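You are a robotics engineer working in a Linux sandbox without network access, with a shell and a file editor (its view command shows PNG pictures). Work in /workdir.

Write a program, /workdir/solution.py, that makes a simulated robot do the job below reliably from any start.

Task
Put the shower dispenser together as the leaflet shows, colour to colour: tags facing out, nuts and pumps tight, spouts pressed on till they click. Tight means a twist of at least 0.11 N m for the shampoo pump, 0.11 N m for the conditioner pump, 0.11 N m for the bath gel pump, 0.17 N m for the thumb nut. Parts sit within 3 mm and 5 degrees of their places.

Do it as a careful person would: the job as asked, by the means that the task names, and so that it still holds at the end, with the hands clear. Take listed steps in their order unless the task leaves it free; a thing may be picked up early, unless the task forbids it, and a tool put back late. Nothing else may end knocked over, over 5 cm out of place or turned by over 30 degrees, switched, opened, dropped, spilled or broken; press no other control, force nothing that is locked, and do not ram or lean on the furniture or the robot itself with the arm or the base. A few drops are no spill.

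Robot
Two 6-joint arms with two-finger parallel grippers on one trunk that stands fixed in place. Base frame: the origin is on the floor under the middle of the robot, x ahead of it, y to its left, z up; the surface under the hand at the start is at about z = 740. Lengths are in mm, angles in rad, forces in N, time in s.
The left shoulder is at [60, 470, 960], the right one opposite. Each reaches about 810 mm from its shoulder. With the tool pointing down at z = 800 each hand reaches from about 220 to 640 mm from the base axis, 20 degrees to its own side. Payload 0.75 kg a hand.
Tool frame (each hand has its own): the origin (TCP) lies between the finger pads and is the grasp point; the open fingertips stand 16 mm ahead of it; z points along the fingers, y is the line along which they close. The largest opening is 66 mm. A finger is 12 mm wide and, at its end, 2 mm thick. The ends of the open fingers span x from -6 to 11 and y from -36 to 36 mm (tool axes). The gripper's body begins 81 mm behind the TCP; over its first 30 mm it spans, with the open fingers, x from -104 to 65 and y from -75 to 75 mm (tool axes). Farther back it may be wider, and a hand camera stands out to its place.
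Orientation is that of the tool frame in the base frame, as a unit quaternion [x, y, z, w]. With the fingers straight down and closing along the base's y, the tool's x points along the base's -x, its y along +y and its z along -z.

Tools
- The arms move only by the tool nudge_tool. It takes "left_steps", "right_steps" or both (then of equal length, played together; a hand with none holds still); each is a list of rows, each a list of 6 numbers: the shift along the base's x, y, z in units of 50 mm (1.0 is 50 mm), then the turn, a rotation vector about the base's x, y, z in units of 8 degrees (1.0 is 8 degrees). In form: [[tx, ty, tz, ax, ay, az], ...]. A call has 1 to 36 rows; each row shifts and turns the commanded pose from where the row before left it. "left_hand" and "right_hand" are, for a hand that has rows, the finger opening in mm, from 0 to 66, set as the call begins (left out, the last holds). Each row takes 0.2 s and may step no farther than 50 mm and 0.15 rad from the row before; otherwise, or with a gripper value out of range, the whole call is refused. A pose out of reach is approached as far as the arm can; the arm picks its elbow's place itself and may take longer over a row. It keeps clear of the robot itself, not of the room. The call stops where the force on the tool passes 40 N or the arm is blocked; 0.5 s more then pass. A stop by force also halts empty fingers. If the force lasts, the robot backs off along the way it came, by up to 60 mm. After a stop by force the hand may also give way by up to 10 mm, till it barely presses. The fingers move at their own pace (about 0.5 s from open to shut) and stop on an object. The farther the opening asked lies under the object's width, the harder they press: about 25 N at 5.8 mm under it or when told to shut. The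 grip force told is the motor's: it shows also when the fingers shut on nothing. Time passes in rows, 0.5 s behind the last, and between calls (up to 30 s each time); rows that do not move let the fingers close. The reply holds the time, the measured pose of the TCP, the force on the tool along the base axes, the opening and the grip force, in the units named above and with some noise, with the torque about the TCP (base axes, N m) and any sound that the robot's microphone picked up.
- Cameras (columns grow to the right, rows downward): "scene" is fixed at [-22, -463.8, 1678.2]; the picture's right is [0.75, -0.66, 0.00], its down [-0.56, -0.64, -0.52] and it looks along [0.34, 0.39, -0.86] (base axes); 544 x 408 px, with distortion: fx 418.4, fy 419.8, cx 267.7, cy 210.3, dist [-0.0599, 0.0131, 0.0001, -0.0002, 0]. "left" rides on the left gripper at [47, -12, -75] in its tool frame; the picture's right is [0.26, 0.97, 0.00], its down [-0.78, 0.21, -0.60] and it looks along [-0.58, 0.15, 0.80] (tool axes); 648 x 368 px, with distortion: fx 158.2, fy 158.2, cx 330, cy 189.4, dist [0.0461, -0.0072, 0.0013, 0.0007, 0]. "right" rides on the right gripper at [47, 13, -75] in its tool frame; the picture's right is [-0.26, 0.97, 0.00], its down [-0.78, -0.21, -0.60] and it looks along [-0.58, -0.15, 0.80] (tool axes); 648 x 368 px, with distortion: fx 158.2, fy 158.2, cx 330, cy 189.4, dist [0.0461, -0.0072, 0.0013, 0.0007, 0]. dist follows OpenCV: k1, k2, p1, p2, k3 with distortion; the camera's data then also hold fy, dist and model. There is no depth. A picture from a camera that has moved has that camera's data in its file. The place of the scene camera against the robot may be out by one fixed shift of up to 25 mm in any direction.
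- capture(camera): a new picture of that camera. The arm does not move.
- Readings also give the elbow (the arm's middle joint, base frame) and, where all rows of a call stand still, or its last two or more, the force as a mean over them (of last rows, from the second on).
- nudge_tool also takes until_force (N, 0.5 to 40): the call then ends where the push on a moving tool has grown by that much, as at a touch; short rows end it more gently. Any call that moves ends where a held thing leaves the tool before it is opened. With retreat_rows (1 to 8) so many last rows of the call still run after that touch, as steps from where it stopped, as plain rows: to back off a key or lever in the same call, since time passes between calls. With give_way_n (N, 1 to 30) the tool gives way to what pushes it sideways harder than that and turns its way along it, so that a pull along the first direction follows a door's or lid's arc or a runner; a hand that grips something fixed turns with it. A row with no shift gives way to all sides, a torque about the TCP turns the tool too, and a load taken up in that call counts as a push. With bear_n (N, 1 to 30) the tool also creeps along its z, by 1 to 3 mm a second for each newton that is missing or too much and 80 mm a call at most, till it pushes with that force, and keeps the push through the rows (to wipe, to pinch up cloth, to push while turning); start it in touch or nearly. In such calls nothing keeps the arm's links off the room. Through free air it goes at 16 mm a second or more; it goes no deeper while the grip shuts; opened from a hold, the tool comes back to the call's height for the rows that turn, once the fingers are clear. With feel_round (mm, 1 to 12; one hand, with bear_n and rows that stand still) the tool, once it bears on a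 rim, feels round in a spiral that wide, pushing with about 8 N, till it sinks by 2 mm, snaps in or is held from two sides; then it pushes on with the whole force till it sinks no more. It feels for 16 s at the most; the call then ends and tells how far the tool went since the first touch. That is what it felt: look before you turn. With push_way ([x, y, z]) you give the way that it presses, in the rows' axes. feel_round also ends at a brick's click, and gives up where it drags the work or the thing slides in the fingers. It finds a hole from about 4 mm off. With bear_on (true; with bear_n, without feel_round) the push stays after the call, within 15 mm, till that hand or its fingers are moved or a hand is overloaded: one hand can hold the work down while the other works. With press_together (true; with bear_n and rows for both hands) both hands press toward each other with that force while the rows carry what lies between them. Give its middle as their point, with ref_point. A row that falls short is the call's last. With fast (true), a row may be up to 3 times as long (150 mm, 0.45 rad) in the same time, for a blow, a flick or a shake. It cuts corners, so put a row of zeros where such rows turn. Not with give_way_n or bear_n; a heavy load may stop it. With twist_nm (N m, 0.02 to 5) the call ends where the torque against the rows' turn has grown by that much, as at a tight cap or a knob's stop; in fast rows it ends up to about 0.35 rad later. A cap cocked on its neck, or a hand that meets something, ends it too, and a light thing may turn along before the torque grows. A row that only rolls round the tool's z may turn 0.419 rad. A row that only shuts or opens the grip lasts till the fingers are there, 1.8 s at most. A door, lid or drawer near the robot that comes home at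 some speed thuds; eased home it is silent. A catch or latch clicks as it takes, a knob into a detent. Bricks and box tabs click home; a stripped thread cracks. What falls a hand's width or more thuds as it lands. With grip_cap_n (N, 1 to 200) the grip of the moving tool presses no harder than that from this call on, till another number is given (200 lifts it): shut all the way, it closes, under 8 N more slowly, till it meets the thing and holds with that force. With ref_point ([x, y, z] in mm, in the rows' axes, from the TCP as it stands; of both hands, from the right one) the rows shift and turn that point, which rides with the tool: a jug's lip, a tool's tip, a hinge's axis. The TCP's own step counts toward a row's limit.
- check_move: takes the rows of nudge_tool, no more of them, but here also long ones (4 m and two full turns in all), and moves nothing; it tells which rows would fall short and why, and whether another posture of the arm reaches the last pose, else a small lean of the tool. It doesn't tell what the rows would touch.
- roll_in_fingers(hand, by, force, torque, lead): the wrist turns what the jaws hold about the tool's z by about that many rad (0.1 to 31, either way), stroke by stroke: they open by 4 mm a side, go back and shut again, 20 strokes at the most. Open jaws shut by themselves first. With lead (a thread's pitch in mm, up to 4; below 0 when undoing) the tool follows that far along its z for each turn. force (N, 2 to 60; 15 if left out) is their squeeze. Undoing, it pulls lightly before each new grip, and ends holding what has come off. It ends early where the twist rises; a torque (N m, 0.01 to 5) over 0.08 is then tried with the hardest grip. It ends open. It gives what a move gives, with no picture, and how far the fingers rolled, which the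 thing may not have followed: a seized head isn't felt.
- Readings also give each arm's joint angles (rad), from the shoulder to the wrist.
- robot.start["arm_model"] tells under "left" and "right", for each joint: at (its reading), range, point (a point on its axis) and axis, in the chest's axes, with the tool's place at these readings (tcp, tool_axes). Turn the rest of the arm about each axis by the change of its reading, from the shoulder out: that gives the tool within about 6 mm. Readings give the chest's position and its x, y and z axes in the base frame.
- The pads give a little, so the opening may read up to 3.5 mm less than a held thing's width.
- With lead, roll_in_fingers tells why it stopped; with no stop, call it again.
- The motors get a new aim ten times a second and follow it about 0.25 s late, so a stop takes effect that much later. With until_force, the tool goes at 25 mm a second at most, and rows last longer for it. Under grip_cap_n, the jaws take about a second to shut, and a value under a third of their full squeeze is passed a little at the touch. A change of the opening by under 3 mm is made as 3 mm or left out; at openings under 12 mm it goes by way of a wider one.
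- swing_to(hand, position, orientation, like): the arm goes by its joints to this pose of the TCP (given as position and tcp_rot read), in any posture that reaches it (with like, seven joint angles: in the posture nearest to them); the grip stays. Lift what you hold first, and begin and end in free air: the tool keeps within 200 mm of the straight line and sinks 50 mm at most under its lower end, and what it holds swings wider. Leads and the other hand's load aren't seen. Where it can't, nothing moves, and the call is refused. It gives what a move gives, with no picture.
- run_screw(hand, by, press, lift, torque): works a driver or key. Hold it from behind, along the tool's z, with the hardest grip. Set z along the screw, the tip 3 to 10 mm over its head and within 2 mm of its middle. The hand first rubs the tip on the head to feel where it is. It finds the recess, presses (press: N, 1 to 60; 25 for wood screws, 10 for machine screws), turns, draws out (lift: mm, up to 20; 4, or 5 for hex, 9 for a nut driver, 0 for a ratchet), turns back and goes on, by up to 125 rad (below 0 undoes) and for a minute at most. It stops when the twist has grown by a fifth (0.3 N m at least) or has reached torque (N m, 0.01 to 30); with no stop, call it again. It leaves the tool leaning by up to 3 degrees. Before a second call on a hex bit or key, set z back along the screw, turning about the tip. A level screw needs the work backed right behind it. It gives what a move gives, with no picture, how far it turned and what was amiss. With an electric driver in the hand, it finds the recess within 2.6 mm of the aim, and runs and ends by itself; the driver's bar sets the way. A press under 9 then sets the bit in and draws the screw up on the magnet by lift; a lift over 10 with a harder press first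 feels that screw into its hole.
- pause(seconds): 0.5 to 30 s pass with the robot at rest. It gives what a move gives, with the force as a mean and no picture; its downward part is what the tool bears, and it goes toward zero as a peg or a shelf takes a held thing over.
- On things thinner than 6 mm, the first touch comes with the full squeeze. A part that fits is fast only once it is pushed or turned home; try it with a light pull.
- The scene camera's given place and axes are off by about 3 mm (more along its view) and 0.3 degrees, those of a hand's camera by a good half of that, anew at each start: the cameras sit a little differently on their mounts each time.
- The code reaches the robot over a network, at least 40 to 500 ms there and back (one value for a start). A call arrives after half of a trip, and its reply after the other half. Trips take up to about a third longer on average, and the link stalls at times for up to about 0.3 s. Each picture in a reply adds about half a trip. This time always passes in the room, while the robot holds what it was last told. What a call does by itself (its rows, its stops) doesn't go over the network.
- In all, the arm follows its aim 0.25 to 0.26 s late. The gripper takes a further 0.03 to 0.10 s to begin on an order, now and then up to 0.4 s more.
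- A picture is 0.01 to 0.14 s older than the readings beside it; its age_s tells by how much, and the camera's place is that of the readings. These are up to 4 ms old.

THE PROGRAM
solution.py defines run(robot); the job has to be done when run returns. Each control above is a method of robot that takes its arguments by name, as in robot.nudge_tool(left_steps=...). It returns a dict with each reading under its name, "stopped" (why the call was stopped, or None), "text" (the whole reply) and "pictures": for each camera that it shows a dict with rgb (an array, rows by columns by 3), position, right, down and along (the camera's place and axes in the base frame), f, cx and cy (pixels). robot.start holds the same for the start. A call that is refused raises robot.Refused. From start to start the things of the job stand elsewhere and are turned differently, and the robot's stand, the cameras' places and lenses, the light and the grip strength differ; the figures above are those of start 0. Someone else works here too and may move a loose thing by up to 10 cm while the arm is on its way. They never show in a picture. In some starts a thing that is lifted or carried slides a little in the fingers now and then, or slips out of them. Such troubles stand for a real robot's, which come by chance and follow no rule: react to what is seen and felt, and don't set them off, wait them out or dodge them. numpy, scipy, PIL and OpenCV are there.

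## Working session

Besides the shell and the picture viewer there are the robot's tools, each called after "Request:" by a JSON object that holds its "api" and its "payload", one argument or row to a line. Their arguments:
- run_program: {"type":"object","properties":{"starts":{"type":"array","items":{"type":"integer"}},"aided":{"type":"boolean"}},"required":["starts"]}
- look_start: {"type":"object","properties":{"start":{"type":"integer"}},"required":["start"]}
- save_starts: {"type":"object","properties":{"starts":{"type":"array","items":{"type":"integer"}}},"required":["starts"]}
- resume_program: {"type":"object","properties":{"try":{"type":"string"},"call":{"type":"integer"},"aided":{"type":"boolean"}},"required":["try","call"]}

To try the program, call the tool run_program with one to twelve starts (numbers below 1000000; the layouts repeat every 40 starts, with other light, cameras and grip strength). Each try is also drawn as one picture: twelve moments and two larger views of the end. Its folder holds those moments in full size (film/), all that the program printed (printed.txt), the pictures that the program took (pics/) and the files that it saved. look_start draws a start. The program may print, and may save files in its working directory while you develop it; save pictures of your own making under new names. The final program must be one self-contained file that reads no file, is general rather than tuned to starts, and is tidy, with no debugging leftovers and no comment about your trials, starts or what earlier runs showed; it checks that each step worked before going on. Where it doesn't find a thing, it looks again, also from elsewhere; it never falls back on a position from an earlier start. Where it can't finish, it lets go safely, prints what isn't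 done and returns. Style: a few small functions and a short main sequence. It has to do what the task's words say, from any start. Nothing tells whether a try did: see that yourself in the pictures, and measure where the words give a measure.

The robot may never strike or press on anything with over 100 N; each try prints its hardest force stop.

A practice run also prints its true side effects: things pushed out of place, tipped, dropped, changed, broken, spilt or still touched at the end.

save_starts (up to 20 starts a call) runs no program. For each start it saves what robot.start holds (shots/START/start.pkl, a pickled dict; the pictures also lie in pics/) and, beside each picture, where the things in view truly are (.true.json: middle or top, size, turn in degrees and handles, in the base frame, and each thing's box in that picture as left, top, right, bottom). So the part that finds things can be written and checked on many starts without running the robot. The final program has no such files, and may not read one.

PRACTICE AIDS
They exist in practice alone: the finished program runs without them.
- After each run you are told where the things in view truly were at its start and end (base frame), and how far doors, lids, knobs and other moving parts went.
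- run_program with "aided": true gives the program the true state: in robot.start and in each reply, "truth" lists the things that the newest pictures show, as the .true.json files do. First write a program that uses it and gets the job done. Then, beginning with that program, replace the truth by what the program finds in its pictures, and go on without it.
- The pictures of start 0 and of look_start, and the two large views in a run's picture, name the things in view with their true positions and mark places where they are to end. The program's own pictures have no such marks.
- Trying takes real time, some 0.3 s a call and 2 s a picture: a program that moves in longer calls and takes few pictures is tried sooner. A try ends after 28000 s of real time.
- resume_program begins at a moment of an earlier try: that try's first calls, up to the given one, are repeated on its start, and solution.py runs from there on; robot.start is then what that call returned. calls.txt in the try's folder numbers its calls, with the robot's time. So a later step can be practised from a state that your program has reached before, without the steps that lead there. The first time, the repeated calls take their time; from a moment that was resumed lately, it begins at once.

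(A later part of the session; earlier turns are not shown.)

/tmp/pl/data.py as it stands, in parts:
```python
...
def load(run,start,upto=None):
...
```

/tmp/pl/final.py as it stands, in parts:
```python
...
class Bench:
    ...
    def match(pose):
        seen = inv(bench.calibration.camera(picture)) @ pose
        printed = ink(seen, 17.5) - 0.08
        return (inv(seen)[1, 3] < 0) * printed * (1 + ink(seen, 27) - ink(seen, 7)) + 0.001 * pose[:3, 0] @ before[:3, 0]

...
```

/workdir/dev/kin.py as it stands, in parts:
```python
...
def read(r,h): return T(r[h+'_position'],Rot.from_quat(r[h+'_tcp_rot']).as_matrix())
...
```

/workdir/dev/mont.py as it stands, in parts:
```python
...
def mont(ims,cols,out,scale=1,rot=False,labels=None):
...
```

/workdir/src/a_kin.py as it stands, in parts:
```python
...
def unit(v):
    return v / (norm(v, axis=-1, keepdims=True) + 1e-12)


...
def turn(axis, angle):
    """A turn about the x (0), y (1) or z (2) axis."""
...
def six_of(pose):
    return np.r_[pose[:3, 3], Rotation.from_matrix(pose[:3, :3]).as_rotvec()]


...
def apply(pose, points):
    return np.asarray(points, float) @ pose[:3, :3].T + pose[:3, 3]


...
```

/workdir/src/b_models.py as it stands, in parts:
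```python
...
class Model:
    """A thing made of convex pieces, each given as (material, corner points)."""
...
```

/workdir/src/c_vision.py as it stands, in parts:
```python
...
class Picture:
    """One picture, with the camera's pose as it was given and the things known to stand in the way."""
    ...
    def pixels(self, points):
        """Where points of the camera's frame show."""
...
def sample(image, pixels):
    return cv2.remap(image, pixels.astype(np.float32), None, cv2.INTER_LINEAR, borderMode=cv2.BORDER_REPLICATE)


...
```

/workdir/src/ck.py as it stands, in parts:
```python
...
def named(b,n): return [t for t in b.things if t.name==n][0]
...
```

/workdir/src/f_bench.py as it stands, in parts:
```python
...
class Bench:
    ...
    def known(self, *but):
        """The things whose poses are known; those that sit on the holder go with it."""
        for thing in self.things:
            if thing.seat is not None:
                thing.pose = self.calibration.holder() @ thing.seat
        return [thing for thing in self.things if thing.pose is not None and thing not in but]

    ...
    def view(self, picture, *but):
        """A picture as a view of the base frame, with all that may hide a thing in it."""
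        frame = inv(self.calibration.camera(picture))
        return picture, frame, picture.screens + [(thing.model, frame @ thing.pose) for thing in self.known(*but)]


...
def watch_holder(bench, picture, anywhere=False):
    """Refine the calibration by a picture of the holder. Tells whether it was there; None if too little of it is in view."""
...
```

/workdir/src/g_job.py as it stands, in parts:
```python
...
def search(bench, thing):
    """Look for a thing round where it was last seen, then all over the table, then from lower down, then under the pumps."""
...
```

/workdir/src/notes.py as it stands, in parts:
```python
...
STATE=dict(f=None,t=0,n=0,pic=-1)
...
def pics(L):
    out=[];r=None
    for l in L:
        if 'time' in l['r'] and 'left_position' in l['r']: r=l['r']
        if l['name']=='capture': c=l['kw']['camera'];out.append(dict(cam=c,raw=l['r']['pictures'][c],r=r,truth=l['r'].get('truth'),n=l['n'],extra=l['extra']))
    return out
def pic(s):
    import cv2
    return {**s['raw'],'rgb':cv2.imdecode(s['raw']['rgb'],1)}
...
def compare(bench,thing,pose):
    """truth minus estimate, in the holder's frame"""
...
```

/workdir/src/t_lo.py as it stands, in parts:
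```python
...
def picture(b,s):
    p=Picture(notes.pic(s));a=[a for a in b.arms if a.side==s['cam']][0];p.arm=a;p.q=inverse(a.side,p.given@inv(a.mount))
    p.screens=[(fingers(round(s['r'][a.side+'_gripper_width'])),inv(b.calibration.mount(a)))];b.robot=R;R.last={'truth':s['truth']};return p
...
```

```bash
cd /workdir/src; cat e_plan.py
```

```text
from d_arm import *  # DEV

# ---------------------------------------------------------------- keeping clear

GRIPPER_BLOCKS = ((-19, 19, -75.5, 75.5, -99, -78), (-36, 19, -21, 21, -135, -88), (-112, -60, -25, 25, -136, -94),
                  (-60, -36, -12, 12, -135, -114), (19, 66, -28, 28, -94, -69), (-32, 32, -32, 32, -200, -135))
ROBOT_BASE = (-300, 168, -650, 650, 0, 833, 0)
BASE_MARGIN, MARGIN = 11.0, np.array([0.1, 0.035, 0.1, 0.1, 0.08, 0.1])
PARKED_HAND = {"left": (120, 390, 390, 600, 1070, 1400, 0), "right": (120, 390, -600, -390, 1070, 1400, 0)}


def skin(corners, step=9.0):
    """Points all over the hull of some corners."""
    points = []
    for a, b, c in corners[ConvexHull(corners).simplices]:
        n = int(max(norm(a - b), norm(b - c), norm(c - a)) / step) + 1
        points += [a + (b - a) * i / n + (c - a) * j / n for i in range(n + 1) for j in range(n + 1 - i)]
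    points = np.r_[corners, points]
    return points[np.unique((points / step * 1.3).round(), axis=0, return_index=True)[1]]


@lru_cache(None)
def gripper_skin(opening):
    wedge = np.r_[box(-4, 9, 0, 2.5, 16, 16), box(26, 26, 6, 29, -43, -56), box(-29, -29, 6, 29, -50, -58), box(-19, 19, 7, 28, -76, -76)]
    pair = [skin((wedge + [0, opening / 2, 0]) * [1, s, 1], 6.0) for s in (-1, 1)]
    return np.vstack(pair + [skin(box(*block), 12.0) for block in GRIPPER_BLOCKS])


def in_reach(arm, tool):
    return norm(tool[:3, 3] - tool[:3, 2] * HAND - SHOULDER[arm.side]) < UPPER + FOREARM


def leaning(tool):
    return 1.2 * np.arccos(min(1, -tool[2, 2]))


class Room:
    """What a hand has to keep off: the robot itself, and some things, given as (thing, pose); and the x of the table's edge."""

    def __init__(self, poses, edge=0.0):
        self.poses, self.edge = poses, edge
        placed = [(np.eye(4), s) for s in (*PARKED_HAND.values(), ROBOT_BASE)]
        placed += [(pose, s) for thing, pose in poses for s in thing.solids]
        solids = np.array([s for _, s in placed], float)
        self.half, self.grown = (solids[:, 1:6:2] - solids[:, 0:6:2]) / 2, solids[:, 6]
        self.into = np.array([inv(pose @ shift(*c)) for (pose, _), c in zip(placed, solids[:, 0:6:2] + self.half)])
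        self.strains = {}

    def distances(self, points, which):
        into = self.into[which]
        out = np.maximum(abs(into[:, :3, :3] @ points.T + into[:, :3, 3:]) - self.half[which][:, :, None], 0) ** 2
        return np.sqrt(np.maximum(np.sqrt(out[:, 0] + out[:, 1]) - self.grown[which][:, None], 0) ** 2 + out[:, 2])

    def distance(self, points, side="left", cap=40.0):
        """How far each point is from the nearest solid, as far as one arm is concerned."""
        near = self.distances(points[::max(1, len(points) // 50)], slice(None)).min(1) < cap + 30
        near[list(PARKED_HAND).index(side)] = False
        return self.distances(points, near).min(0, initial=cap)

    def clearance(self, arm, q, opening, load=None):
        """How far the hand, the forearm and a load (points in the tool's frame) stay from everything.

        The fingertips count as farther off than they are, since they are meant to come close.
        """
        f = arm.calibration.trunk(arm.side) @ frames(arm.side, q + arm.calibration.bend(arm.side, q))
        hand = gripper_skin(2 * round(opening / 2))
        points = apply(f[6], hand)
        if points[:, 0].min() < ROBOT_BASE[1] + 50:
            over = np.maximum(apply(forward(arm.side, q), hand)[:, ::2] - ROBOT_BASE[1::4], 0)
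            if norm(over, axis=1).min() < BASE_MARGIN:
                return 0.0
        free = np.minimum(self.distance(points, arm.side, 30), points[:, 2] - TABLE)
        least = (free * np.interp(hand[:, 2], [-20, 5], [1, 5])).min()
        least = min(least, self.distance(np.linspace(f[2, :3, 3], f[3, :3, 3], 10), arm.side, 68).min() - 38)
        if load is not None:
            points = apply(f[6], load)
            least = min(least, self.distance(points, arm.side).min(), points[:, 2].min() - TABLE)
        return least

    def strain(self, arm, tool, opening, way):
        """What speaks against coming to a tool pose from `way` off; infinite where it cannot be done."""
        if not in_reach(arm, tool):
            return np.inf
        key = (arm.side, opening, (np.r_[tool.ravel(), way].round(2) + 0.0).tobytes())
        if key not in self.strains:
            self.strains[key], path, free = np.inf, [], np.inf
            for offset in (0 * way, way / 2, way, -3 * UP):
                path.append(arm.joints(shift(*offset) @ tool, MARGIN))
                if path[-1] is None or abs(path[-1] - path[0]).max() > 1.0:
                    return np.inf
            for q in path[:3]:
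                free = min(free, self.clearance(arm, q, opening))
                if free < 2.5:
                    return np.inf
            _, _, elbow, _, wrist, _ = np.min(path, 0)
            stretch = np.maximum(0, [path[0][1] - 1.1, 0.95 - path[0][2], 0.75 - elbow, 0.6 - wrist]) @ [40, 5, 8, 6]
            self.strains[key] = 12 / free + stretch + 0.15 * abs(path[0][[3, 5]]).sum() + leaning(tool)
        return self.strains[key]


def load_points(thing, pose):
    return apply(pose, thing.model.points[::max(1, len(thing.model.points) // 250)])


def home(arm, x=270):
    out = np.sign(SHOULDER[arm.side][1])
    return inverse(arm.side, shift(x, 500 * out, 1090) @ tool_down(-0.5 * out))


def ways_up(arm, q):
    """Stops that lead from some joint readings up into free air, ever higher."""
    yield [q]
    tool = forward(arm.side, q)
    for height in (45, 100, 170, 250):
        wrist = tool[:3, 3] - tool[:3, 2] * HAND - SHOULDER[arm.side] + height * UP
        inward = min(0, np.sqrt(max(598 ** 2 - wrist[2] ** 2, 150 ** 2)) - norm(wrist[:2])) * unit(wrist[:2])
        stop = inverse(arm.side, shift(*inward, height) @ tool)
        if stop is not None and abs(stop - q).max() < 1.8:
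            yield [q, np.clip(stop, JOINT_LOW + 0.03, JOINT_HIGH - 0.03)]


def wander(arm, trees, clear, tries):
    """Grow two trees of ways by random steps till they can be joined; gives the stops from one root to the other."""
    rng = np.random.default_rng(0)
    for k in range(tries):
        own, other = trees[k % 3 // 2], trees[1 - k % 3 // 2]
        way = own[rng.integers(len(own), size=2).max()]
        step = rng.normal(size=6) * np.repeat(rng.random(2) * [80, 0.5], 3)
        q = arm.joints(moved(arm.tool(way[-1]), step))
        if q is not None and abs(q - way[-1]).max() < 1.5 and clear([way[-1], q]):
            own += [way + up for up in islice(ways_up(arm, q), 0, None, 3) if clear(up)]
            meet = min(other, key=lambda way: norm(way[-1] - own[-1][-1]) * rng.uniform(1, 1.5))
            if clear([own[-1][-1], meet[-1]]):
                rest, stops = (own[-1] + meet[::-1])[::1 if own is trees[0] else -1], []
                while len(rest) > 1:
                    stops.append(rest[0])
                    rest = rest[max((j for j in range(2, len(rest)) if clear([rest[0], rest[j]])), default=1):]
                return stops + rest
    return None


def route(room, arm, start, goal, opening, thing=None, in_hand=None, tries=0):
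    """Joint readings, one a row, that lead clear of everything from start to goal; None if none are found."""
    load = None if thing is None else load_points(thing, in_hand)
    ends = [(forward(arm.side, q)[:3, 3], room.clearance(arm, q, opening, load)) for q in (start, goal)]
    upright = isinstance(thing, Refill) and max(tilt_of(forward(arm.side, q) @ in_hand) for q in (start, goal)) + 0.25

    @lru_cache(None)
    def leg(a, b, straight=False):
        if a > b:
            return leg(b, a) and leg(b, a)[::-1]
        rows, since = [np.array(a)], 0.0
        for q in arm.sweep(np.array(a), np.array(b), 10.5, straight) or [None]:
            if q is None or upright and tilt_of(forward(arm.side, q) @ in_hand) > upright:
                return None if straight else leg(a, b, True)
            at, free = forward(arm.side, q)[:3, 3], room.clearance(arm, q, opening, load)
            if free < min(12 if tries else 18, *(0.7 * own + 0.06 * norm(at - end) - 1 for end, own in ends)):
                return None
            since += 10.5
            if since >= min(42, 1.6 * free):
                rows, since = rows + [q], 0.0
        return rows + [np.array(b)] * (since > 0)

    def clear(stops):
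        return all(leg(tuple(a), tuple(b)) for a, b in zip(stops, stops[1:]))

    trees = [list(filter(clear, ways_up(arm, q))) for q in (start, goal)]
    ways = sorted(product(enumerate(trees[0]), enumerate(trees[1])), key=lambda pair: pair[0][0] + pair[1][0])
    ways = (out + middle + into[::-1] for middle, ((_, out), (_, into)) in product(([], [home(arm, 400)], [home(arm)]), ways))
    stops = next(filter(clear, ways), None) or wander(arm, trees, clear, tries)
    return stops and [q for a, b in zip(stops, stops[1:]) for q in leg(tuple(a), tuple(b))[1:]]


# ---------------------------------------------------------------- choosing hand and grip

Hold = namedtuple("Hold", "cost arm grip width pose way then", defaults=[None] * 3)
SET_DOWN = 6.5
WIDE, NARROW = 16, 10


def way_up(thing, pose, grip, ledges=()):
    """The rise from a grip that takes the fingers clear of the thing, and the thing clear of its ledges."""
    return UP * max(thing.top(pose) - pose[2] @ grip[:, 3] + 45, max(ledges, default=0) + 20)


def ranked(room, holds, spare):
    """Those of some holds that an open hand can come to, each with its strain added, the cheapest first."""
    queue = [(hold.cost + leaning(hold.pose @ hold.grip) + 0.4, False, k) for k, hold in enumerate(holds)]
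    heapify(queue)
    while queue:
        cost, final, k = heappop(queue)
        hold = holds[k]
        if final:
            yield hold._replace(cost=cost)
        else:
            strain = room.strain(hold.arm, hold.pose @ hold.grip, min(66, hold.width + spare), hold.way)
            if strain < np.inf:
                heappush(queue, (hold.cost + strain, True, k))


def all_holds(arms, thing):
    return [Hold(cost, arm, grip, width) for (cost, grip, width), arm in product(thing.grips, arms)]


def fresh_holds(arms, thing):
    """All holds of a thing; those like one that has been chosen again and again cost more."""
    def repeats(hold):
        return sum(old.arm is hold.arm and norm((old.grip - hold.grip)[:3, :3]) < 0.5 for old in thing.tried)
    return [hold._replace(cost=hold.cost + 1.5 * max(0, repeats(hold) - 1)) for hold in all_holds(arms, thing)]


def takes(room, holds, thing, pose):
    """Those of the holds by which a thing can be taken from a pose, from above or along the fingers.

    A grip is made a little shallower where the fingertips would meet what the thing lies on.
    """
    pose = shift(z=max(0, TABLE - thing.bottom(pose))) @ pose
    options = []
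    for hold, askew in product(holds, (0, *thing.askew) if thing.top(pose) < TABLE + 90 else [0]):
        tool = pose @ hold.grip @ PADS @ turn(0, askew * DEG) @ inv(PADS)
        if tool[2, 2] < -0.5 and in_reach(hold.arm, tool):
            half = min(66, hold.width + WIDE) / 2 + 2.5
            tips = apply(tool, box(-4, 9, -half, half, 16, 16)[::2]) + np.arange(thing.shallow + 1)[:, None, None] * UP
            free = np.minimum(room.distance(tips.reshape(-1, 3), cap=2).reshape(-1, 4), tips[:, :, 2] - TABLE).min(1)
            for rise in np.flatnonzero(free > 0.9)[:1]:
                grip = inv(pose) @ shift(z=rise) @ pose @ hold.grip
                first = Hold(hold.cost + rise ** 2 / 16 + abs(askew) / 4, hold.arm, grip, hold.width, shift(z=rise) @ tool @ inv(grip), way_up(thing, pose, grip))
                options += [first] + [first._replace(cost=first.cost + 2, way=10 * UP - 55 * tool[:3, 2])] * int(tool[2, 2] > -0.95)
    return ranked(room, options, WIDE)


def puts(room, holds, thing, goal, ledges=()):
    """Those of the holds by which a thing can be put down at a goal, or in a pose that looks the same."""
    goals, ways = [goal @ spin for spin in thing.alike], [way_up(thing, goal, hold.grip, ledges) for hold in holds]
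    return ranked(room, [Hold(*hold[:4], pose, way, hold) for hold, way in zip(holds, ways) for pose in goals
                         if pose[2] @ hold.grip[:, 2] < 0.1], NARROW)


def free_spots(room, thing, rest, near):
    """Poses just above the bare table with room around them, those near to a point first."""
    rest = shift(*-apply(rest, thing.model.centre)[:2]) @ rest
    yaws = np.arange(0, 2 * np.pi / (len(thing.alike) if rest[2, 2] > 0.9 else 1), np.pi / 4)
    spots = []
    for x, y, yaw in product(range(225, 600, 35), range(-525, 526, 35), yaws):
        pose = on_table(x, y, yaw, SET_DOWN) @ rest
        points = load_points(thing, pose)[::10]
        free = min(room.distance(np.r_[points, points + 70 * UP], cap=60).min(), points[:, 0].min() - room.edge - 25)
        if free > 18:
            spots.append((np.hypot(x - near[0], 2 * (y - near[1])) / 2 - 3 * free, pose))
    return [pose for _, pose in sorted(spots, key=itemgetter(0))]


def usual_holds(arms, thing):
    return [hold for hold in all_holds(arms, thing) if hold.cost <= 2]


def set_downs(room, holds, thing, onward, near):
    """Ways to set a thing down on the table so that one of the onward holds can take it again, if possible upright."""
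    found = []
    for rest in (rest for rest in thing.rests if holds and onward and thing.bottom(rest) < 2):
        for k, spot in enumerate(free_spots(room, thing, rest, near)[:400] if not found else ()):
            for put in islice(puts(room, holds[:12], thing, spot), 1):
                found += [put._replace(cost=put.cost + take.cost + 3) for take in islice(takes(room, onward, thing, shift(z=-SET_DOWN) @ spot), 1)]
            if k > 40 and len(found) > 15:
                break
    return sorted(found, key=itemgetter(0))[:6]


def transfers(room, arms, holds, thing, goal):
    """Ways to bring a held thing to a goal, or else to a spot where it can be gripped anew, the best first."""
    def direct(some, count):
        firm = [hold._replace(cost=hold.cost + thing.shy * max(0, -hold.grip[2, 0])) for hold in some if hold.width > thing.firm - 6]
        return list(islice(puts(room, firm, thing, goal, thing.ledges), count))

    found = direct(holds, 6)
    if not found or found[0].cost > 11:
        onward = [put for hold in usual_holds(arms, thing) for put in direct([hold], 1)]
        found += set_downs(room, holds, thing, onward, (250, 0))
    return sorted(found, key=itemgetter(0)) or set_downs(room, holds, thing, usual_holds(arms, thing), (350, 0))


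def best_stroke(room, arms, thing, place):
    """How to turn a part on its thread with the least ado: (worth, arm, grip, first angle, last angle)."""
    height, width = thing.hold
    angles, best = np.arange(-24, 25) * 15 * DEG, (0,)
    for lean, arm in product(range(0, 61, 6), arms):
        grip = shift(z=height + 3 * ramp(lean, 0, 30)) @ tool_down(0, lean * DEG) @ shift(z=-PADS[2, 3])
        low, last = None, None
        for angle in angles if best[0] < (6 if lean < 12 else 3.2) / (1 + lean / 40) else ():
            tool = place @ turn(2, angle) @ grip
            q = arm.joints(tool) if room.strain(arm, tool, width + NARROW, 30 * UP) < 8 else None
            low = angle if q is None or last is None or abs(q - last).max() > 0.6 else max(low, angle - 5.5)
            last = q
            best = max(best, ((angle - low) / (1 + lean / 40), arm, grip, angle, low), key=itemgetter(0))
    return best


# ---------------------------------------------------------------- making room


AWKWARD = 11.0
FOOTPRINT = np.array(list(product(np.linspace(-145, 145, 25), np.linspace(-55, 55, 10), [5.0])))


def covered(poses, part):
    """Whether one of some things lies on a part."""
    return Room(poses).distance(load_points(part, shift(z=12) @ part.pose)).min() == 0


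def take_cost(arms, poses, part):
    """How awkward it is to take a part from among some other things."""
    if covered([(thing, pose) for thing, pose in poses if isinstance(thing, Pump)], part):
        return 50.0
    return next(takes(Room(poses), all_holds(arms, part), part, part.pose), [99.0])[0]


def dragged(pose, point, pull):
    """The poses that the holder goes through when it is dragged by one of its points."""
    poses, count = [pose], int(norm(pull) / 14) + 1
    for _ in range(count):
        x, y, _ = poses[-1][:3, :3] @ point
        spin = (x * pull[1] - y * pull[0]) / count / (x * x + y * y + 140 ** 2)
        poses.append(moved(poses[-1], [pull[0] / count + spin * y, pull[1] / count - spin * x, 0, 0, 0, spin]))
    return poses


def remoteness(pose, parts):
    """How badly the places of some parts lie for the hands, with the holder at a pose. The plate is hard to hand over."""
    total = max(0, 270 - apply(pose, FOOTPRINT)[:, 0].min()) / 10
    for part in parts:
        far = [norm((pose @ part.place)[:2, 3] - shoulder[:2]) for shoulder in SHOULDER.values()]
        if isinstance(part, Plate) or len(parts) == 1:
            total += np.interp(far[int(part.pose[1, 3] < 0)], [560, 630, 1000], [0, 8, 160])
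        else:
            total += max(0, min(far) - 575) / (8 if isinstance(part, Nut) else 25)
    return total


def in_the_way(parts, way):
    """Those of some loose parts that the holder meets on a way, or comes too close to at its end."""
    passed, reached = (cKDTree(np.vstack([apply(pose, FOOTPRINT)[:, :2] for pose in poses])) for poses in (way, way[-1:]))
    spots = {part: load_points(part, part.pose)[::4, :2] for part in parts}
    return [part for part in parts if passed.query(spots[part])[0].min() < 7 or len(way) > 1 and reached.query(spots[part])[0].min() < 18]


def pulls(room, arms, holder, parts):
    """Ways to drag the holder, the best for fitting some parts first: (cost, hold, poses on the way)."""
    fixed = Room([(thing, pose) for thing, pose in room.poses if isinstance(thing, (Fixture, Plate))])
    free = min(14, fixed.distance(apply(holder.pose, FOOTPRINT)).min() - 1)
    loose = [thing for thing, _ in room.poses if thing.place is not None and thing.seat is None]
    holds = {(hold.arm, round(hold.grip[0, 3] / 100)): hold for hold in list(takes(room, all_holds(arms, holder), holder, holder.pose))[::-1]}
    queue = []
    for length, angle, hold in product((30, 60, 90, 130, 180), range(0, 360, 20), holds.values()):
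        way = dragged(holder.pose, hold.grip[:3, 3], apply(turn(2, angle * DEG), (length, 0, 0)))
        if apply(way[-1], FOOTPRINT)[:, 0].min() > room.edge + 30:
            heappush(queue, (remoteness(way[-1], parts) + 3 + length / 150 + hold.cost / 5, False, len(queue), hold, way))
    while queue:
        cost, final, k, hold, way = heappop(queue)
        if final:
            yield cost, hold, way
        elif all(fixed.distance(apply(pose, FOOTPRINT)).min() > free for pose in way) and can_drag(room, holder, hold, way):
            heappush(queue, (cost + 3 * len(in_the_way(loose, way)), True, k, hold, way))


def can_drag(room, thing, hold, way):
    """Whether a hand can go along with a thing and what sits on it."""
    def then(step):
        return Room([(other, step @ pose if other is thing or thing.seat is not None and other.seat is not None else pose) for other, pose in room.poses])
    return all(then(pose @ inv(way[0])).strain(hold.arm, pose @ hold.grip, hold.width + NARROW, hold.way) < 9 for pose in way[:0:-3])


def slides(room, arms, stand, goals):
    """For those of some poses to which a hand can slide the pump stand: (hold, poses on the way)."""
    holds = list(islice(takes(room, all_holds(arms, stand), stand, stand.pose), 30))
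    for way in ([stand.pose, *line(stand.pose, goal, 12)] for goal in goals):
        yield from islice(((hold, way) for hold in holds if can_drag(room, stand, hold, way)), 1)


def stand_shifts(room, arms, stand, part):
    """Ways to slide the pump stand aside, so that a part is easier to take: (cost, hold, poses on the way)."""
    others = [(thing, pose) for thing, pose in room.poses if thing not in (stand, part)]
    around, found = Room([*others, (part, part.pose)]), []
    goals = [moved(stand.first_pose, [*apply(turn(2, angle * DEG), (length, 0, 0)), 0, 0, yaw * DEG])
             for (length, yaw), angle in product(((35, 0), (35, 18), (35, -18), (75, 0), (120, 0)), range(0, 360, 30))]
    for hold, way in slides(room, arms, stand, goals):
        touches = [(around.distance(load_points(stand, pose)) < 4).sum() for pose in way]
        cost = max(touches) - touches[0] + norm(gap(stand.first_pose, way[-1]) * [1, 1, 0, 0, 0, 100]) / 20
        found.append((take_cost(arms, [*others, (stand, way[-1])], part) + cost, hold, way))
    return sorted(found, key=itemgetter(0))
```

```bash
cd /workdir/src; echo '{}' > cfg.json; cat notes.py ov.py tk.py t_dr.py t_lo.py par.sh nt.sh sm.py ed.py; cat hook5.py; du -sh ../runs; df -h /workdir | tail -1
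```

```text
import numpy as np,time
np.set_printoptions(precision=2,suppress=True,linewidth=200)
STATE=dict(f=None,t=0,n=0,pic=-1)
def note(*a):
    s=' '.join(f'{x:.2f}' if isinstance(x,(float,np.floating)) else str(x) for x in a)
    if STATE['f']: print(f"[{STATE['n']} t{STATE['t']:.0f} p{STATE['pic']}]",s,file=STATE['f'],flush=True)
    else: print(s)
import pickle
class Logged:
    """wraps the robot; every call and its reply go to log.pkl"""
    def __init__(s,robot):
        s._r=robot;s.start=robot.start;s.Refused=robot.Refused;s.f=open('log.pkl','wb');STATE['f']=open('notes.txt','w');s.truth={}
        s._keep('start',{},robot.start)
    def _keep(s,name,kw,r):
        import cv2
        STATE['t']=r.get('time',STATE['t'])
        if name=='capture': STATE['pic']+=1
        out={k:v for k,v in r.items() if k not in('pictures','arm_model')}
        if name=='capture': out['pictures']={c:{**p,'rgb':cv2.imencode('.png',p['rgb'],[cv2.IMWRITE_PNG_COMPRESSION,1])[1]} for c,p in r['pictures'].items()}
        pickle.dump(dict(name=name,kw=kw,r=out,n=STATE['n'],extra=STATE.pop('extra',None)),s.f);s.f.flush()
        s.last=r
    def __getattr__(s,name):
        def call(**kw):
            r=getattr(s._r,name)(**kw);STATE['n']+=1;s._keep(name,kw,r);return r
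        return call
def load(run,start=None):
    import glob,cv2
    f=open(glob.glob(f'/workdir/runs/{int(run):03d}_start{"*" if start is None else start}/log.pkl')[0],'rb');L=[]
    try:
        while 1: L.append(pickle.load(f))
    except Exception: pass
    return L
def pics(L):
    out=[];r=None
    for l in L:
        if 'time' in l['r'] and 'left_position' in l['r']: r=l['r']
        if l['name']=='capture': c=l['kw']['camera'];out.append(dict(cam=c,raw=l['r']['pictures'][c],r=r,truth=l['r'].get('truth'),n=l['n'],extra=l['extra']))
    return out
def pic(s):
    import cv2
    return {**s['raw'],'rgb':cv2.imdecode(s['raw']['rgb'],1)}
OFF={'holder':(0,0,69),'refill':(0,0,69),'tag':(0,0,17),'plate':(0,0,3),'nut':(0,0,6),'pump':(0,0,-37),'spout':(0,-13,10)}
def compare(bench,thing,pose):
    """truth minus estimate, in the holder's frame"""
    from a_kin import apply,on_table,inv,DEG,yaw_of
    T=bench.robot.last.get('truth');T=T['things'] if isinstance(T,dict) else (T or [])
    for t in T:
        if t['name']=='dispenser holder': STATE['H']=on_table(*t['centre'][:2],t['yaw']*DEG)
    c=[t for t in T if t['name']==thing.name]
    if not c or 'H' not in STATE: return ''
    L=inv(bench.calibration.holder())@pose;e=apply(L,OFF[thing.name.split()[-1]]);t=min(c,key=lambda t:np.linalg.norm(apply(inv(STATE['H']),t['centre'])-e))
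    return f"TRUE {(apply(inv(STATE['H']),t['centre'])-e).round(1)} yaw {(t['yaw']-(yaw_of(STATE['H'])+yaw_of(L))/DEG+180)%360-180:.0f} tilt {t['tilt']}"
def checkpoint(bench,part):
    r=bench.robot;bench.robot=None
    for a in bench.arms: a.robot=None
    pickle.dump((bench,STATE.get('H')),open(f"{'ck' if part else 'tk'}_{STATE['n']}.pkl",'wb'));bench.robot=r
    for a in bench.arms: a.robot=r
    if part: note('=====',part.name,'real',round(time.time()-T0))
T0=time.time()
def where(robot,name):
    from a_kin import apply,inv
    T=robot.last.get('truth');T=T['things'] if isinstance(T,dict) else (T or [])
    return ' '.join(f"<{apply(inv(STATE['H']),t['centre']).round()} t{t['tilt']}>" for t in T if t['name']==name)
# ov.py RUN START CK name ids: a thing's outline at its checkpoint pose, drawn into pictures
from t_lo import *
from show import draw,mont
run,s,n,name=sys.argv[1:5];b,H=pickle.load(open(glob.glob(f'/workdir/runs/0{run}_start{s}/?k_{n}.pkl')[0],'rb'));notes.STATE['H']=H;P=notes.pics(notes.load(run,s));t=named(b,name);t.done=False;out=[]
for i in map(int,sys.argv[5:]):
    p=picture(b,P[i]);b.known();seat_shown(b,p,t);v=b.view(p,t);f=Fit([v],t.model,t.pose,[1.5,1.5,1,.02,.02,.04]);u,w=(p.pixels(apply(v[1]@t.pose,t.model.centre))*6).astype(int)
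    out.append(np.pad(draw(p,[(t.model,v[1]@f.pose,(255,0,0),v[2])],6),((300,300),(300,300),(0,0)))[w+100:w+500,u+50:u+550])
mont(out,3,'/workdir/view/a.png',1,True,sys.argv[5:])
# tk.py RUN START CALL name: why a part cannot be moved
from why import *
from top import top,mont
run,s,n,name=sys.argv[1:5];b=pickle.load(open(glob.glob(f'/workdir/runs/0{run}_start{s}/?k_{n}.pkl')[0],'rb'))[0]
for p in b.loose_parts():
    if name in p.name: why(b,p);print('blockers',[t.name for t in blockers(b,p)],'alone',take_cost(b.arms,[],p))
mont([top(b.known(),.7)],1,'/workdir/view/a.png',1,True,[s])
# t_dr.py RUN_START: finds dropped coloured parts in the three pictures that followed
from t_lo import *
from data import tl
import re,time,f_bench
def cases(run,s):
    d=f'/workdir/runs/0{run}_start{s}/';P=None
    for line in open(d+'notes.txt'):
        m=re.match(r'\[(\d+) t\d+ p(\d+)\] TROUBLE .*(left the tool|does not sit)',line)
        if not m or not glob.glob(d+f'tk_{m[1]}.pkl'): continue
        b,H=pickle.load(open(d+f'tk_{m[1]}.pkl','rb'));notes.STATE['H']=H;t=None
        for a in b.arms:
            if a.held is not None: t=a.held;t.last_seen=a.tool()@a.in_hand;a.hold(None)
        t=t or next((x for x in b.things if x.pose is None and x.name in line),None)
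        if t is None or t.model.material[0] not in BAY: continue
        P=P or notes.pics(notes.load(run,s));i=int(m[2])+1
        yield b,t,m[1],P[i:i+3],i
if __name__=='__main__':
  for a in sys.argv[1:]:
    run,s=a.split('_');notes.STATE['f']=open(f'/tmp/dr{s}.txt','w')
    for b,t,n,S,i in cases(run,s):
        pics=[picture(b,x) for x in S];R.last={'truth':[x for p in S for x in tl(p['truth'])]};t0=time.time();t.not_at=t.not_at or [shift(x=9000)]
        find_things(b,pics,[t],around(t.last_seen,170))
        print(s,n,'p',i,t.name,'none' if t.pose is None else f'{compare(b,t,t.pose)} est {tilt_of(t.pose)/DEG:.0f}',open(f'/tmp/dr{s}.txt').read().split('\n')[-2:][0][12:].replace(t.name,'')[:22],round(time.time()-t0),flush=True)
from ck import *
from data import jq
class R: last={}
def picture(b,s):
    p=Picture(notes.pic(s));a=[a for a in b.arms if a.side==s['cam']][0];p.arm=a;p.q=inverse(a.side,p.given@inv(a.mount))
    p.screens=[(fingers(round(s['r'][a.side+'_gripper_width'])),inv(b.calibration.mount(a)))];b.robot=R;R.last={'truth':s['truth']};return p
if __name__=='__main__':
    b,H=pickle.load(open('/workdir/runs/046_start142/tk_703.pkl','rb'));notes.STATE['H']=H;P=notes.pics(notes.load(46,142));t=named(b,'conditioner spout');good=named(ck(46,142,0),t.name).pose
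    for i in(123,126,136,145,157):
        for old in(good,shift(*good[:3,3])@turn(2,1)@t.rests[1]):
            t.pose=old;locate(b,picture(b,P[i]),t)
#!/bin/bash
# par.sh script args...: runs the script on each arg, two at a time
export OMP_NUM_THREADS=1 OPENBLAS_NUM_THREADS=1
s=$1; shift; printf '%s\n' "$@" | xargs -P2 -n1 python3 /workdir/src/$s 2>&1 | tee /tmp/par_out | grep -v "^    " | awk "!s[\$0]++" | sort -n -s
#!/bin/bash
# nt.sh RUN START from to [exclude]: notes between two calls
awk -v a=$3 -v b=$4 '{n=substr($1,2)+0; if(n>=a&&n<=b) print}' /workdir/runs/0$1_start$2/notes.txt | grep -v -E "\] (${5:-settle|found})" | sed -E 's/ t[0-9]+ / /; s/(\.[0-9])[0-9]( |\])/\1\2/g; s/ +/ /g; s/\[ /[/g; s/ \]/]/g; s/; the commanded.*//' | cut -c1-150
# sm.py RUN [-v]: one line a start, and its troubles
from data import *
import glob,re,os
PL={'tag':(CLIP,25),'refill':(ROW,77),'plate':(ROW,124.3),'nut':(ROW,133.2),'pump':(ROW,95),'spout':(ROW-13,168)}
def final(L,N=()):
    T={};screwed={};o=int(N[0][1:].split()[0]) if N and 'real' in N[0] else 0
    for l in N:
        if '=====' in l: part=l.split('===== ')[1].split(' real')[0]
        if 'screwed' in l and 'pump' in part: screwed[int(l[1:].split()[0])-o]=part
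    for n_,l in enumerate(L):
        ts=tl(l['r'].get('truth'))
        for t in ts:
            if t['name']=='dispenser holder': H=on_table(*t['centre'][:2],t['yaw']*DEG);T.setdefault('H0',H);T['H']=H
        for t in ts:
            if 'H' in T and t['name'].split()[-1] in PL:
                c=apply(inv(T['H']),t['centre']);k=t['name']
                if k=='thumb nut':
                    if c[2]<100: continue
                    k=('L' if c[0]<0 else 'R')+' nut'
                if n_ in screwed and k==screwed[n_]: T['s'+k]=(t['yaw']-yaw_of(T['H'])/DEG)-T[k.replace('pump','refill')][1] if 'pump' in k else 0
                T[k]=(c,(t['yaw']-yaw_of(T['H'])/DEG+180)%360-180,t['tilt'])
    out=[]
    for k in [f'{p} {n}' for n in('tag','refill','pump','spout') for p in COL]+['lock plate','L nut','R nut']:
        n=k.split()[-1];p=k[:-len(n)-1];x=BAY[COL[p]] if p in COL else {'lock':0,'L':-POST,'R':POST}[p]
        if k not in T: out.append(f'{p[0]}{n}?');continue
        c,y,t=T[k];d=c-(x,*PL[n]);m={'refill':90,'plate':180,'nut':1e-3,'pump':1e-3}.get(n,360);y=(y+m/2)%m-m/2
        if 's'+k in T:
            u=(T[k][1]-T[k.replace('pump','refill')][1]-T['s'+k]+180)%360-180
            if abs(u)>1.5: out.append(f'{p[0]}LOOSE{u:.0f}')
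        if norm(d)>25: out.append(f'{p[0]}{n}!')
        elif norm(d)>2.6 or abs(y)>2.5 or t>2.5: out.append(f'{p[0]}{n}({d[0]:.0f},{d[1]:.0f},{d[2]:.0f};{y:.0f},{t})')
    if 'H' in T:
        g=gap(T['H0'],T['H'])/UNITS
        if norm(g)>4: out.append(f'H({g[0]:.0f},{g[1]:.0f};{g[5]:.0f})')
    return out
if __name__=='__main__':
  for d in sorted(glob.glob(f'/workdir/runs/{int(sys.argv[1]):03d}_start*'),key=lambda d:int(d.split('start')[-1])):
    s=int(d.split('start')[-1]);N=open(d+'/notes.txt').read().split('\n');L=notes.load(sys.argv[1],s);t=max(l['r'].get('time',0) for l in L)
    f=final(L,N);bad=sum(x[-1] in'!?' for x in f)
    print(f'#{s}/{s%40} t{t:.0f} n{len(L)} stirs',sum('raked' in l for l in N),*([f'{bad} missing'] if bad>3 else []),*[x for x in f if bad<=3 or x[-1] not in '!?'])
    part=''
    for k,l in enumerate(N):
        if '=====' in l: part=l.split('===== ')[1].split(' real')[0]
        if 'TROUBLE' in l or 'END' in l or 'Error' in l: print('    ',part+':',re.sub(r'the (left|right) arm was stopped: stopped|; the commanded.*|TROUBLE ','',l)[:130],*(x.strip()[:90] for x in N[k-3:k] if 'Error' in l and 'File' in x))
    p=open(d+'/printed.txt').read().strip() if os.path.exists(d+'/printed.txt') else ''
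    if p: print('     >>',p[:90])
def sub(f,a,b):
    s=open(f).read();assert a in s,(f,a);open(f,'w').write(s.replace(a,b))
def between(f,a,b,new):
    s=open(f).read();i=s.index(a);j=s.index(b,i+1) if b else len(s);open(f,'w').write(s[:i]+new+s[j:])
# practice only: lets go of parts on the way, to test the recovery
import g_job,f_bench,json,os
from g_job import *
cfg=json.load(open('/workdir/src/cfg.json'));rng=np.random.default_rng(int(os.getcwd().split('start')[-1]));seen=set();old=f_bench.move
def move(bench,arm,q,opening=None):
    p=arm.held
    if p is not None and p not in seen and q is not None:
        seen.add(p)
        path=route(bench.room(),arm,arm.q,q,arm.opening,p,arm.in_hand) if rng.random()<cfg['p'].get(type(p).__name__,0) else None
        if path:
            k=rng.integers(len(path));arm.follow(path[:k+1]);arm.send([arm.aim]*3,min(66,arm.opening+9));arm.send([arm.aim]*3,0)
            note('CHAOS',p.name,k,len(path),arm.tool()[:3,3]);arm.reply['stopped']='left the tool';raise Stopped('chaos: left the tool')
    old(bench,arm,q,opening)
f_bench.move=move
oldp=g_job.persist
def persist(bench,work,*what,attempts=6):
    try: return oldp(bench,work,*what,attempts=attempts)
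    except Trouble as t:
        if work is not g_job.install: raise
        p=what[0];note('GIVEN UP',p.name);print('GIVEN UP',p.name)
        if isinstance(p,(Refill,Plate)): raise
        for s in bench.steps:
            s[:]=[o for o in s if o is not p and not(isinstance(p,Pump) and o.name==p.name.replace('pump','spout'))]
g_job.persist=persist
14G	../runs
/dev/vda        252G   16G   66G  20% /
```

```bash
cd /workdir/src; cat > t_ts.py <<'E'
# collects the pictures of tag seat checks
from t_lo import *
from data import tl
import re,time
out=[]
for d in sorted(glob.glob('/workdir/runs/05[03]_start*')+glob.glob('/workdir/runs/04[5-9]_start*')):
    run,s=re.search(r'0(\d+)_start(\d+)',d).groups();P=None
    cks=sorted((int(f.split('_')[-1][:-4]),f) for f in glob.glob(d+'/?k_*.pkl'))
    try: lines=open(d+'/notes.txt').read().split('\n')
    except: continue
    if 'real' in lines[0]: continue
    for line in lines:
        m=re.match(r'\[(\d+) t\d+ p(\d+)\] seat (.* tag) ',line)
        if not m: continue
        f=next((f for n,f in cks if n>=int(m[1])),None)
        if not f: continue
        P=P or notes.pics(notes.load(run,s))
        out.append((f'{run}_{s}_{m[2]}',f,m[3],P[int(m[2])],line))
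pickle.dump(out,open('/workdir/dev/tagseats.pkl','wb'));print(len(out))
E
export OMP_NUM_THREADS=1; time python3 t_ts.py; cat show.py | head -40
```

```text
137
import sys; sys.path.insert(0,'/workdir/dev')
from c_vision import *
from mont import mont
import notes
def draw(p,items,scale=2,gamma=.7,rgb=None):
    im=cv2.resize((255*((p.rgb if rgb is None else rgb)[...,::-1]/255)**gamma).astype(np.uint8),None,fx=scale,fy=scale,interpolation=cv2.INTER_CUBIC)
    for it in items:
        model,M=it[:2];col=it[2] if len(it)>2 else (0,0,255)
        _,uv,_,_=visible_outline(p,model,M,it[3] if len(it)>3 else None)
        for u,v in (uv+.5)*scale: im[int(v),int(u)]=col
    return im
if __name__=='__main__':
    # show.py RUN[_START] cols scale ids
    a=sys.argv;rs=a[1].split('_');P=notes.pics(notes.load(*rs));ids=[int(i) for i in a[4:]]
    mont([(255*(notes.pic(P[i])['rgb'][...,::-1]/255)**.8).astype(np.uint8) for i in ids],int(a[2]),'/workdir/view/a.png',float(a[3]),True,[str(i) for i in ids])
real	0m7.214s
user	0m3.891s
sys	0m1.994s
```

```bash
cd /workdir/src; cat > t_ts2.py <<'E'
from t_lo import *
from show import draw,mont
D=pickle.load(open('/workdir/dev/tagseats.pkl','rb'));notes.STATE['f']=open('/tmp/x.txt','w');out=[]
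for key,f,name,S,line in D:
    try: b,H=pickle.load(open(f,'rb'))
    except Exception as e: print(key,e);continue
    notes.STATE['H']=H;t=named(b,name);t.done=False;t.seat=t.place;b.known();p=picture(b,S);watch_holder(b,p);v=b.view(p,t)
    out.append((key,name,p.rgb,S,v[1]@t.pose,v[2],compare(b,t,t.pose),line.split(' tag ')[1][:4]))
pickle.dump(out,open('/workdir/dev/tagseats2.pkl','wb'))
E
export OMP_NUM_THREADS=1; time python3 t_ts2.py; cat > t_ts3.py <<'E'
from t_lo import *
from show import draw,mont
D=pickle.load(open('/workdir/dev/tagseats2.pkl','rb'));out=[];names=[]
for key,name,rgb,S,pose,screens,tr,share in D:
    p=Picture(notes.pic(S));eye=unit(inv(pose)[:3,3])
    if eye[1]>-0.3: continue
    face=np.stack(np.meshgrid(np.arange(-36,36,.5),-2,np.arange(48,-8,-.5),indexing='ij'),-1)[:,0].transpose(1,0,2)
    out.append((255*(sample(p.rgb,p.pixels(apply(pose,face)))[...,::-1]/255)**.8).astype(np.uint8));names.append(key[1:]+' '+share[1:])
print(len(out));mont(out,10,'/workdir/view/a.png',1.2,True,names)
E
python3 t_ts3.py
```

```text
30
real	0m37.738s
user	0m34.027s
sys	0m1.097s
```

View /workdir/view/a.png

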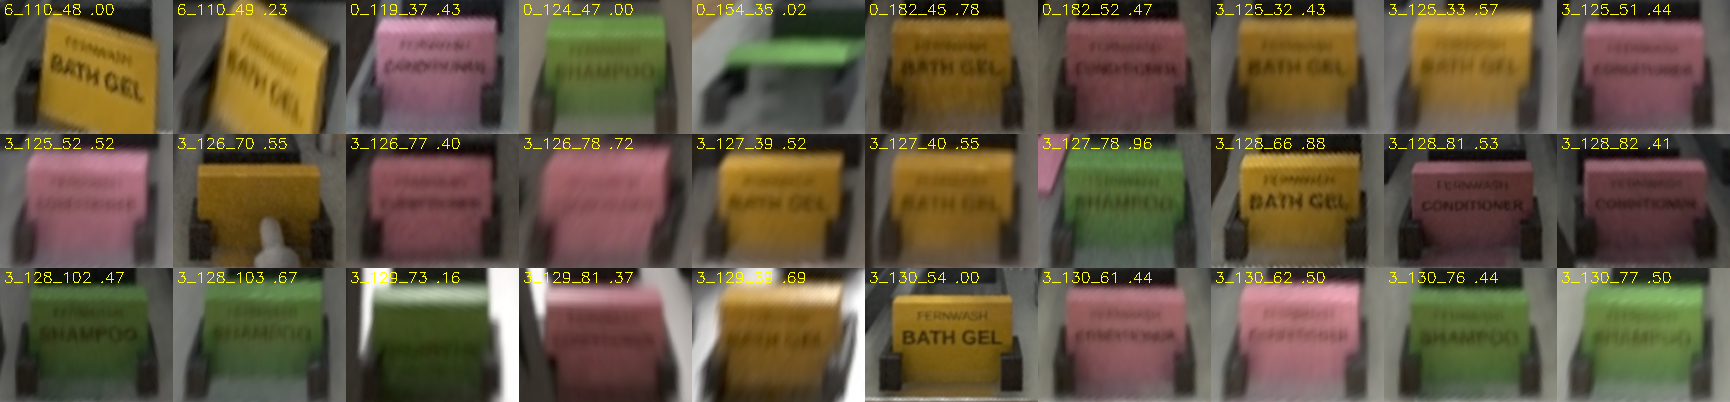

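```bash
cd /workdir/src; cat > t_ts4.py <<'E'
from t_lo import *
D=pickle.load(open('/workdir/dev/tagseats2.pkl','rb'))
foot=Model([("unseen",box(-21,21,-3,3,0,4))]);T={n:Tag(n,None,c) for c,n in PRODUCT.items()}
for key,name,rgb,S,pose,screens,tr,share in D:
    p=Picture(notes.pic(S));eye=unit(inv(pose)[:3,3]);t=T[name[:-4]]
    if abs(eye[1])<0.2: continue
    f=Fit([(p,pose,screens+[(foot,pose)])],t.model,np.eye(4),[1.5,1.5,1,.02,.02,.04])
    f2=Fit([(p,pose,screens[:2]+[(foot,pose)])],t.model,np.eye(4),[1.5,1.5,1,.02,.02,.04])
    fl=pose if eye[1]<0 else pose@turn(2,np.pi)
    print(key,eye,round(norm(pose[:3,3])),share,f'{f.share:.2f} {f.shown} {f2.share:.2f} {f2.shown}',(six_of(f.pose)/UNITS).round(),'ink',np.array([ink(p,fl,*z) for z in((14,22),(25,29),(5,9))]).round(2),tr[5:])
E
python3 t_ts4.py | sed -E 's/ +/ /g; s/\. / /g'
```

```text
46_110_47 [-0.05 0.26 0.96] 162 0.18 0.25 60 0.25 60 [-0 -0 0 0 -0 -0.] ink [-0.01 -0.04 0.04] [ 4.5 -4.1 0 ] yaw -15 tilt 10
46_110_48 [ 0.14 -0.6 0.79] 197 0.00 0.00 55 0.00 55 [ 0 0 -0 -0 0 -0.] ink [0.14 0.02 0 ] [ 4.5 -4.1 0 ] yaw -15 tilt 10
46_110_49 [ 0.36 -0.37 0.86] 208 0.23 0.21 43 0.21 43 [-0 -0 -0 0 -0 -0.] ink [ 0.07 -0.01 0.02] [ 4.5 -4.1 0 ] yaw -15 tilt 10
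46_110_50 [0.27 0.41 0.87] 198 0.39 0.40 50 0.40 50 [-0 0 -0 -0 -0 -1.] ink [ 0.1 -0.01 0 ] [ 4.5 -4.1 0 ] yaw -15 tilt 10
46_115_47 [-0.05 0.21 0.98] 157 0.93 0.90 60 0.90 60 [ 1 -0 0 0 0 -0.] ink [-0.01 0.02 0.05] [ 0.4 -0 0 ] yaw 0 tilt 0
50_119_37 [ 0.2 -0.54 0.82] 202 0.43 0.40 47 0.40 47 [-0 1 0 -0 0 -1.] ink [ 0.34 0.21 -0.01] [1 0.3 0 ] yaw 0 tilt 0
50_124_47 [ 0.08 -0.37 0.93] 161 1.00 1.00 63 1.00 63 [-0 0 -0 0 -0 0.] ink [0.19 0.13 0.06] [-0.2 -0 0 ] yaw 0 tilt 0
50_154_35 [ 0.44 -0.54 0.72] 199 0.02 0.04 51 0.04 51 [ 0 0 0 -0 0 -0.] ink [0.02 0 0 ] [ 1.5 10.4 -4 ] yaw 0 tilt 47
50_154_37 [0.3 0.57 0.76] 194 0.21 0.21 48 0.21 48 [ 1 -0 -0 0 0 -0.] ink [ 0 -0 -0.] [ 1.5 10.4 -4 ] yaw 0 tilt 47
50_182_45 [ 0.02 -0.55 0.84] 189 0.78 0.90 51 0.90 51 [-0 -2 -1 1 -0 -0.] ink [0.29 0.25 0.01] [0 1.3 0 ] yaw 0 tilt 0
50_182_52 [ 0.03 -0.56 0.83] 194 0.47 0.46 54 0.46 54 [ 0 1 0 -0 0 -0.] ink [ 0.36 0.19 -0 ] [-0 0.3 0 ] yaw 0 tilt 0
53_125_32 [ 0.05 -0.55 0.84] 195 0.43 0.45 53 0.45 53 [-0 1 0 -0 0 -0.] ink [ 0.29 0.17 -0 ] [0.6 0.9 0 ] yaw 0 tilt 0
53_125_33 [ 0.19 -0.43 0.88] 207 0.57 0.60 48 0.60 48 [-1 1 0 -0 -0 -1.] ink [0.2 0.12 0.02] [0.6 0.9 0 ] yaw 0 tilt 0
53_125_51 [ 0.07 -0.57 0.82] 196 0.44 0.44 55 0.44 55 [-0 0 0 -0 -0 -0.] ink [ 0.32 0.19 -0.01] [0.6 0.3 0 ] yaw -1 tilt 0
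53_125_52 [ 0.2 -0.45 0.87] 204 0.52 0.52 44 0.52 44 [-0 0 0 -0 -0 -0.] ink [ 0.2 0.1 -0 ] [0.6 0.3 0 ] yaw -1 tilt 0
53_126_70 [-0.1 -0.63 0.77] 144 0.55 0.55 78 0.55 78 [-1 -2 0 0 -0 -1.] ink [0.17 0 0.01] [-0.5 -0.7 0 ] yaw -180 tilt 6
53_126_77 [ 0.14 -0.61 0.78] 198 0.40 0.38 52 0.38 52 [-0 0 0 -0 -0 -0.] ink [ 0.31 0.18 -0.01] [-0.8 -0.3 0 ] yaw 0 tilt 0
53_126_78 [ 0.36 -0.37 0.86] 210 0.72 0.65 46 0.65 46 [-0 -0 0 -0 -0 -0.] ink [ 0.13 0.03 -0.01] [-0.8 -0.3 0 ] yaw 0 tilt 0
53_127_39 [ 0.31 -0.52 0.79] 205 0.52 0.53 47 0.53 47 [-0 0 0 -0 -0 -1.] ink [ 0.25 0.15 -0 ] [ 0.5 -1 0 ] yaw 0 tilt 0
53_127_40 [ 0.15 -0.47 0.87] 201 0.55 0.55 49 0.55 49 [-0 0 -0 -0 -0 -0.] ink [0.21 0.11 0.01] [ 0.5 -1 0 ] yaw 0 tilt 0
53_127_78 [ 0.06 -0.39 0.92] 154 0.96 0.95 64 0.95 64 [-0 1 0 -0 -0 -1.] ink [0.24 0.17 0.06] [-0.2 0.7 0 ] yaw -1 tilt 0
53_128_66 [ 0.13 -0.55 0.82] 196 0.88 0.89 47 0.89 47 [ 1 -2 -1 1 0 0.] ink [ 0.34 0.34 -0 ] [0.7 1.1 0 ] yaw 0 tilt 0
53_128_81 [ 0.07 -0.62 0.78] 148 0.53 0.53 74 0.53 74 [ 1 -0 0 0 0 0.] ink [0.35 0.25 0.01] [0.2 0 0 ] yaw 1 tilt 4
53_128_82 [-0.19 -0.63 0.75] 182 0.41 0.41 58 0.41 58 [ 0 -0 0 0 0 0.] ink [0.36 0.2 0.03] [0.2 0 0 ] yaw 1 tilt 4
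53_128_102 [-0.01 -0.53 0.85] 193 0.47 0.50 56 0.50 56 [ 0 1 0 -0 0 -0.] ink [0.28 0.18 0.05] [0.8 0.8 0 ] yaw 0 tilt 0
53_128_103 [ 0.13 -0.43 0.89] 200 0.67 0.54 52 0.54 52 [ 0 1 0 -0 0 -1.] ink [0.2 0.13 0.06] [0.8 0.8 0 ] yaw 0 tilt 0
53_129_73 [ 0.06 -0.47 0.88] 204 0.16 0.16 51 0.16 51 [-0 -0 0 0 -0 0.] ink [0.15 0 0.05] [-0.5 -0.5 0 ] yaw -180 tilt 180
53_129_74 [-0.15 0.37 0.92] 193 1.00 1.00 56 1.00 56 [-1 -1 0 0 -0 -0.] ink [-0.01 -0 0.08] [-0.5 -0.5 0 ] yaw -180 tilt 180
53_129_81 [-0.11 -0.43 0.9 ] 197 0.37 0.38 45 0.38 45 [-0 0 0 -0 -0 0.] ink [ 0.19 0.08 -0.01] [-1.2 -0.2 0 ] yaw 0 tilt 0
53_129_82 [-0.19 0.48 0.86] 190 0.96 0.96 50 0.96 50 [ 0 -0 -0 0 0 -0.] ink [-0.01 0.02 0.06] [-1.2 -0.2 0 ] yaw 0 tilt 0
53_129_89 [ 0.33 -0.37 0.87] 206 0.69 0.76 45 0.76 45 [ 1 -2 -1 1 0 -1.] ink [ 0.19 0.08 -0 ] [-0.5 -0.5 0 ] yaw 0 tilt 0
53_130_54 [ 0.08 -0.73 0.68] 140 1.00 1.00 80 1.00 80 [ 0 0 1 -0 0 0.] ink [0.29 0.19 0.01] [ 0.6 -0.7 0 ] yaw 0 tilt 0
53_130_61 [ 0.01 -0.56 0.83] 196 0.44 0.45 55 0.45 55 [ 0 1 0 -0 0 -0.] ink [ 0.29 0.19 -0.01] [0.6 0.2 0 ] yaw -1 tilt 0
53_130_62 [ 0.16 -0.45 0.88] 204 0.50 0.51 47 0.51 47 [-0 1 0 -0 0 -1.] ink [ 0.21 0.12 -0.01] [0.6 0.2 0 ] yaw -1 tilt 0
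53_130_76 [ 0.01 -0.56 0.83] 199 0.44 0.45 53 0.45 53 [-1 0 0 -0 -0 -0.] ink [0.3 0.16 0.05] [-0.5 0.2 0 ] yaw -1 tilt 0
53_130_77 [ 0.15 -0.46 0.88] 205 0.50 0.49 47 0.49 47 [-1 0 0 -0 -0 -0.] ink [0.2 0.12 0.06] [-0.5 0.2 0 ] yaw -1 tilt 0
```

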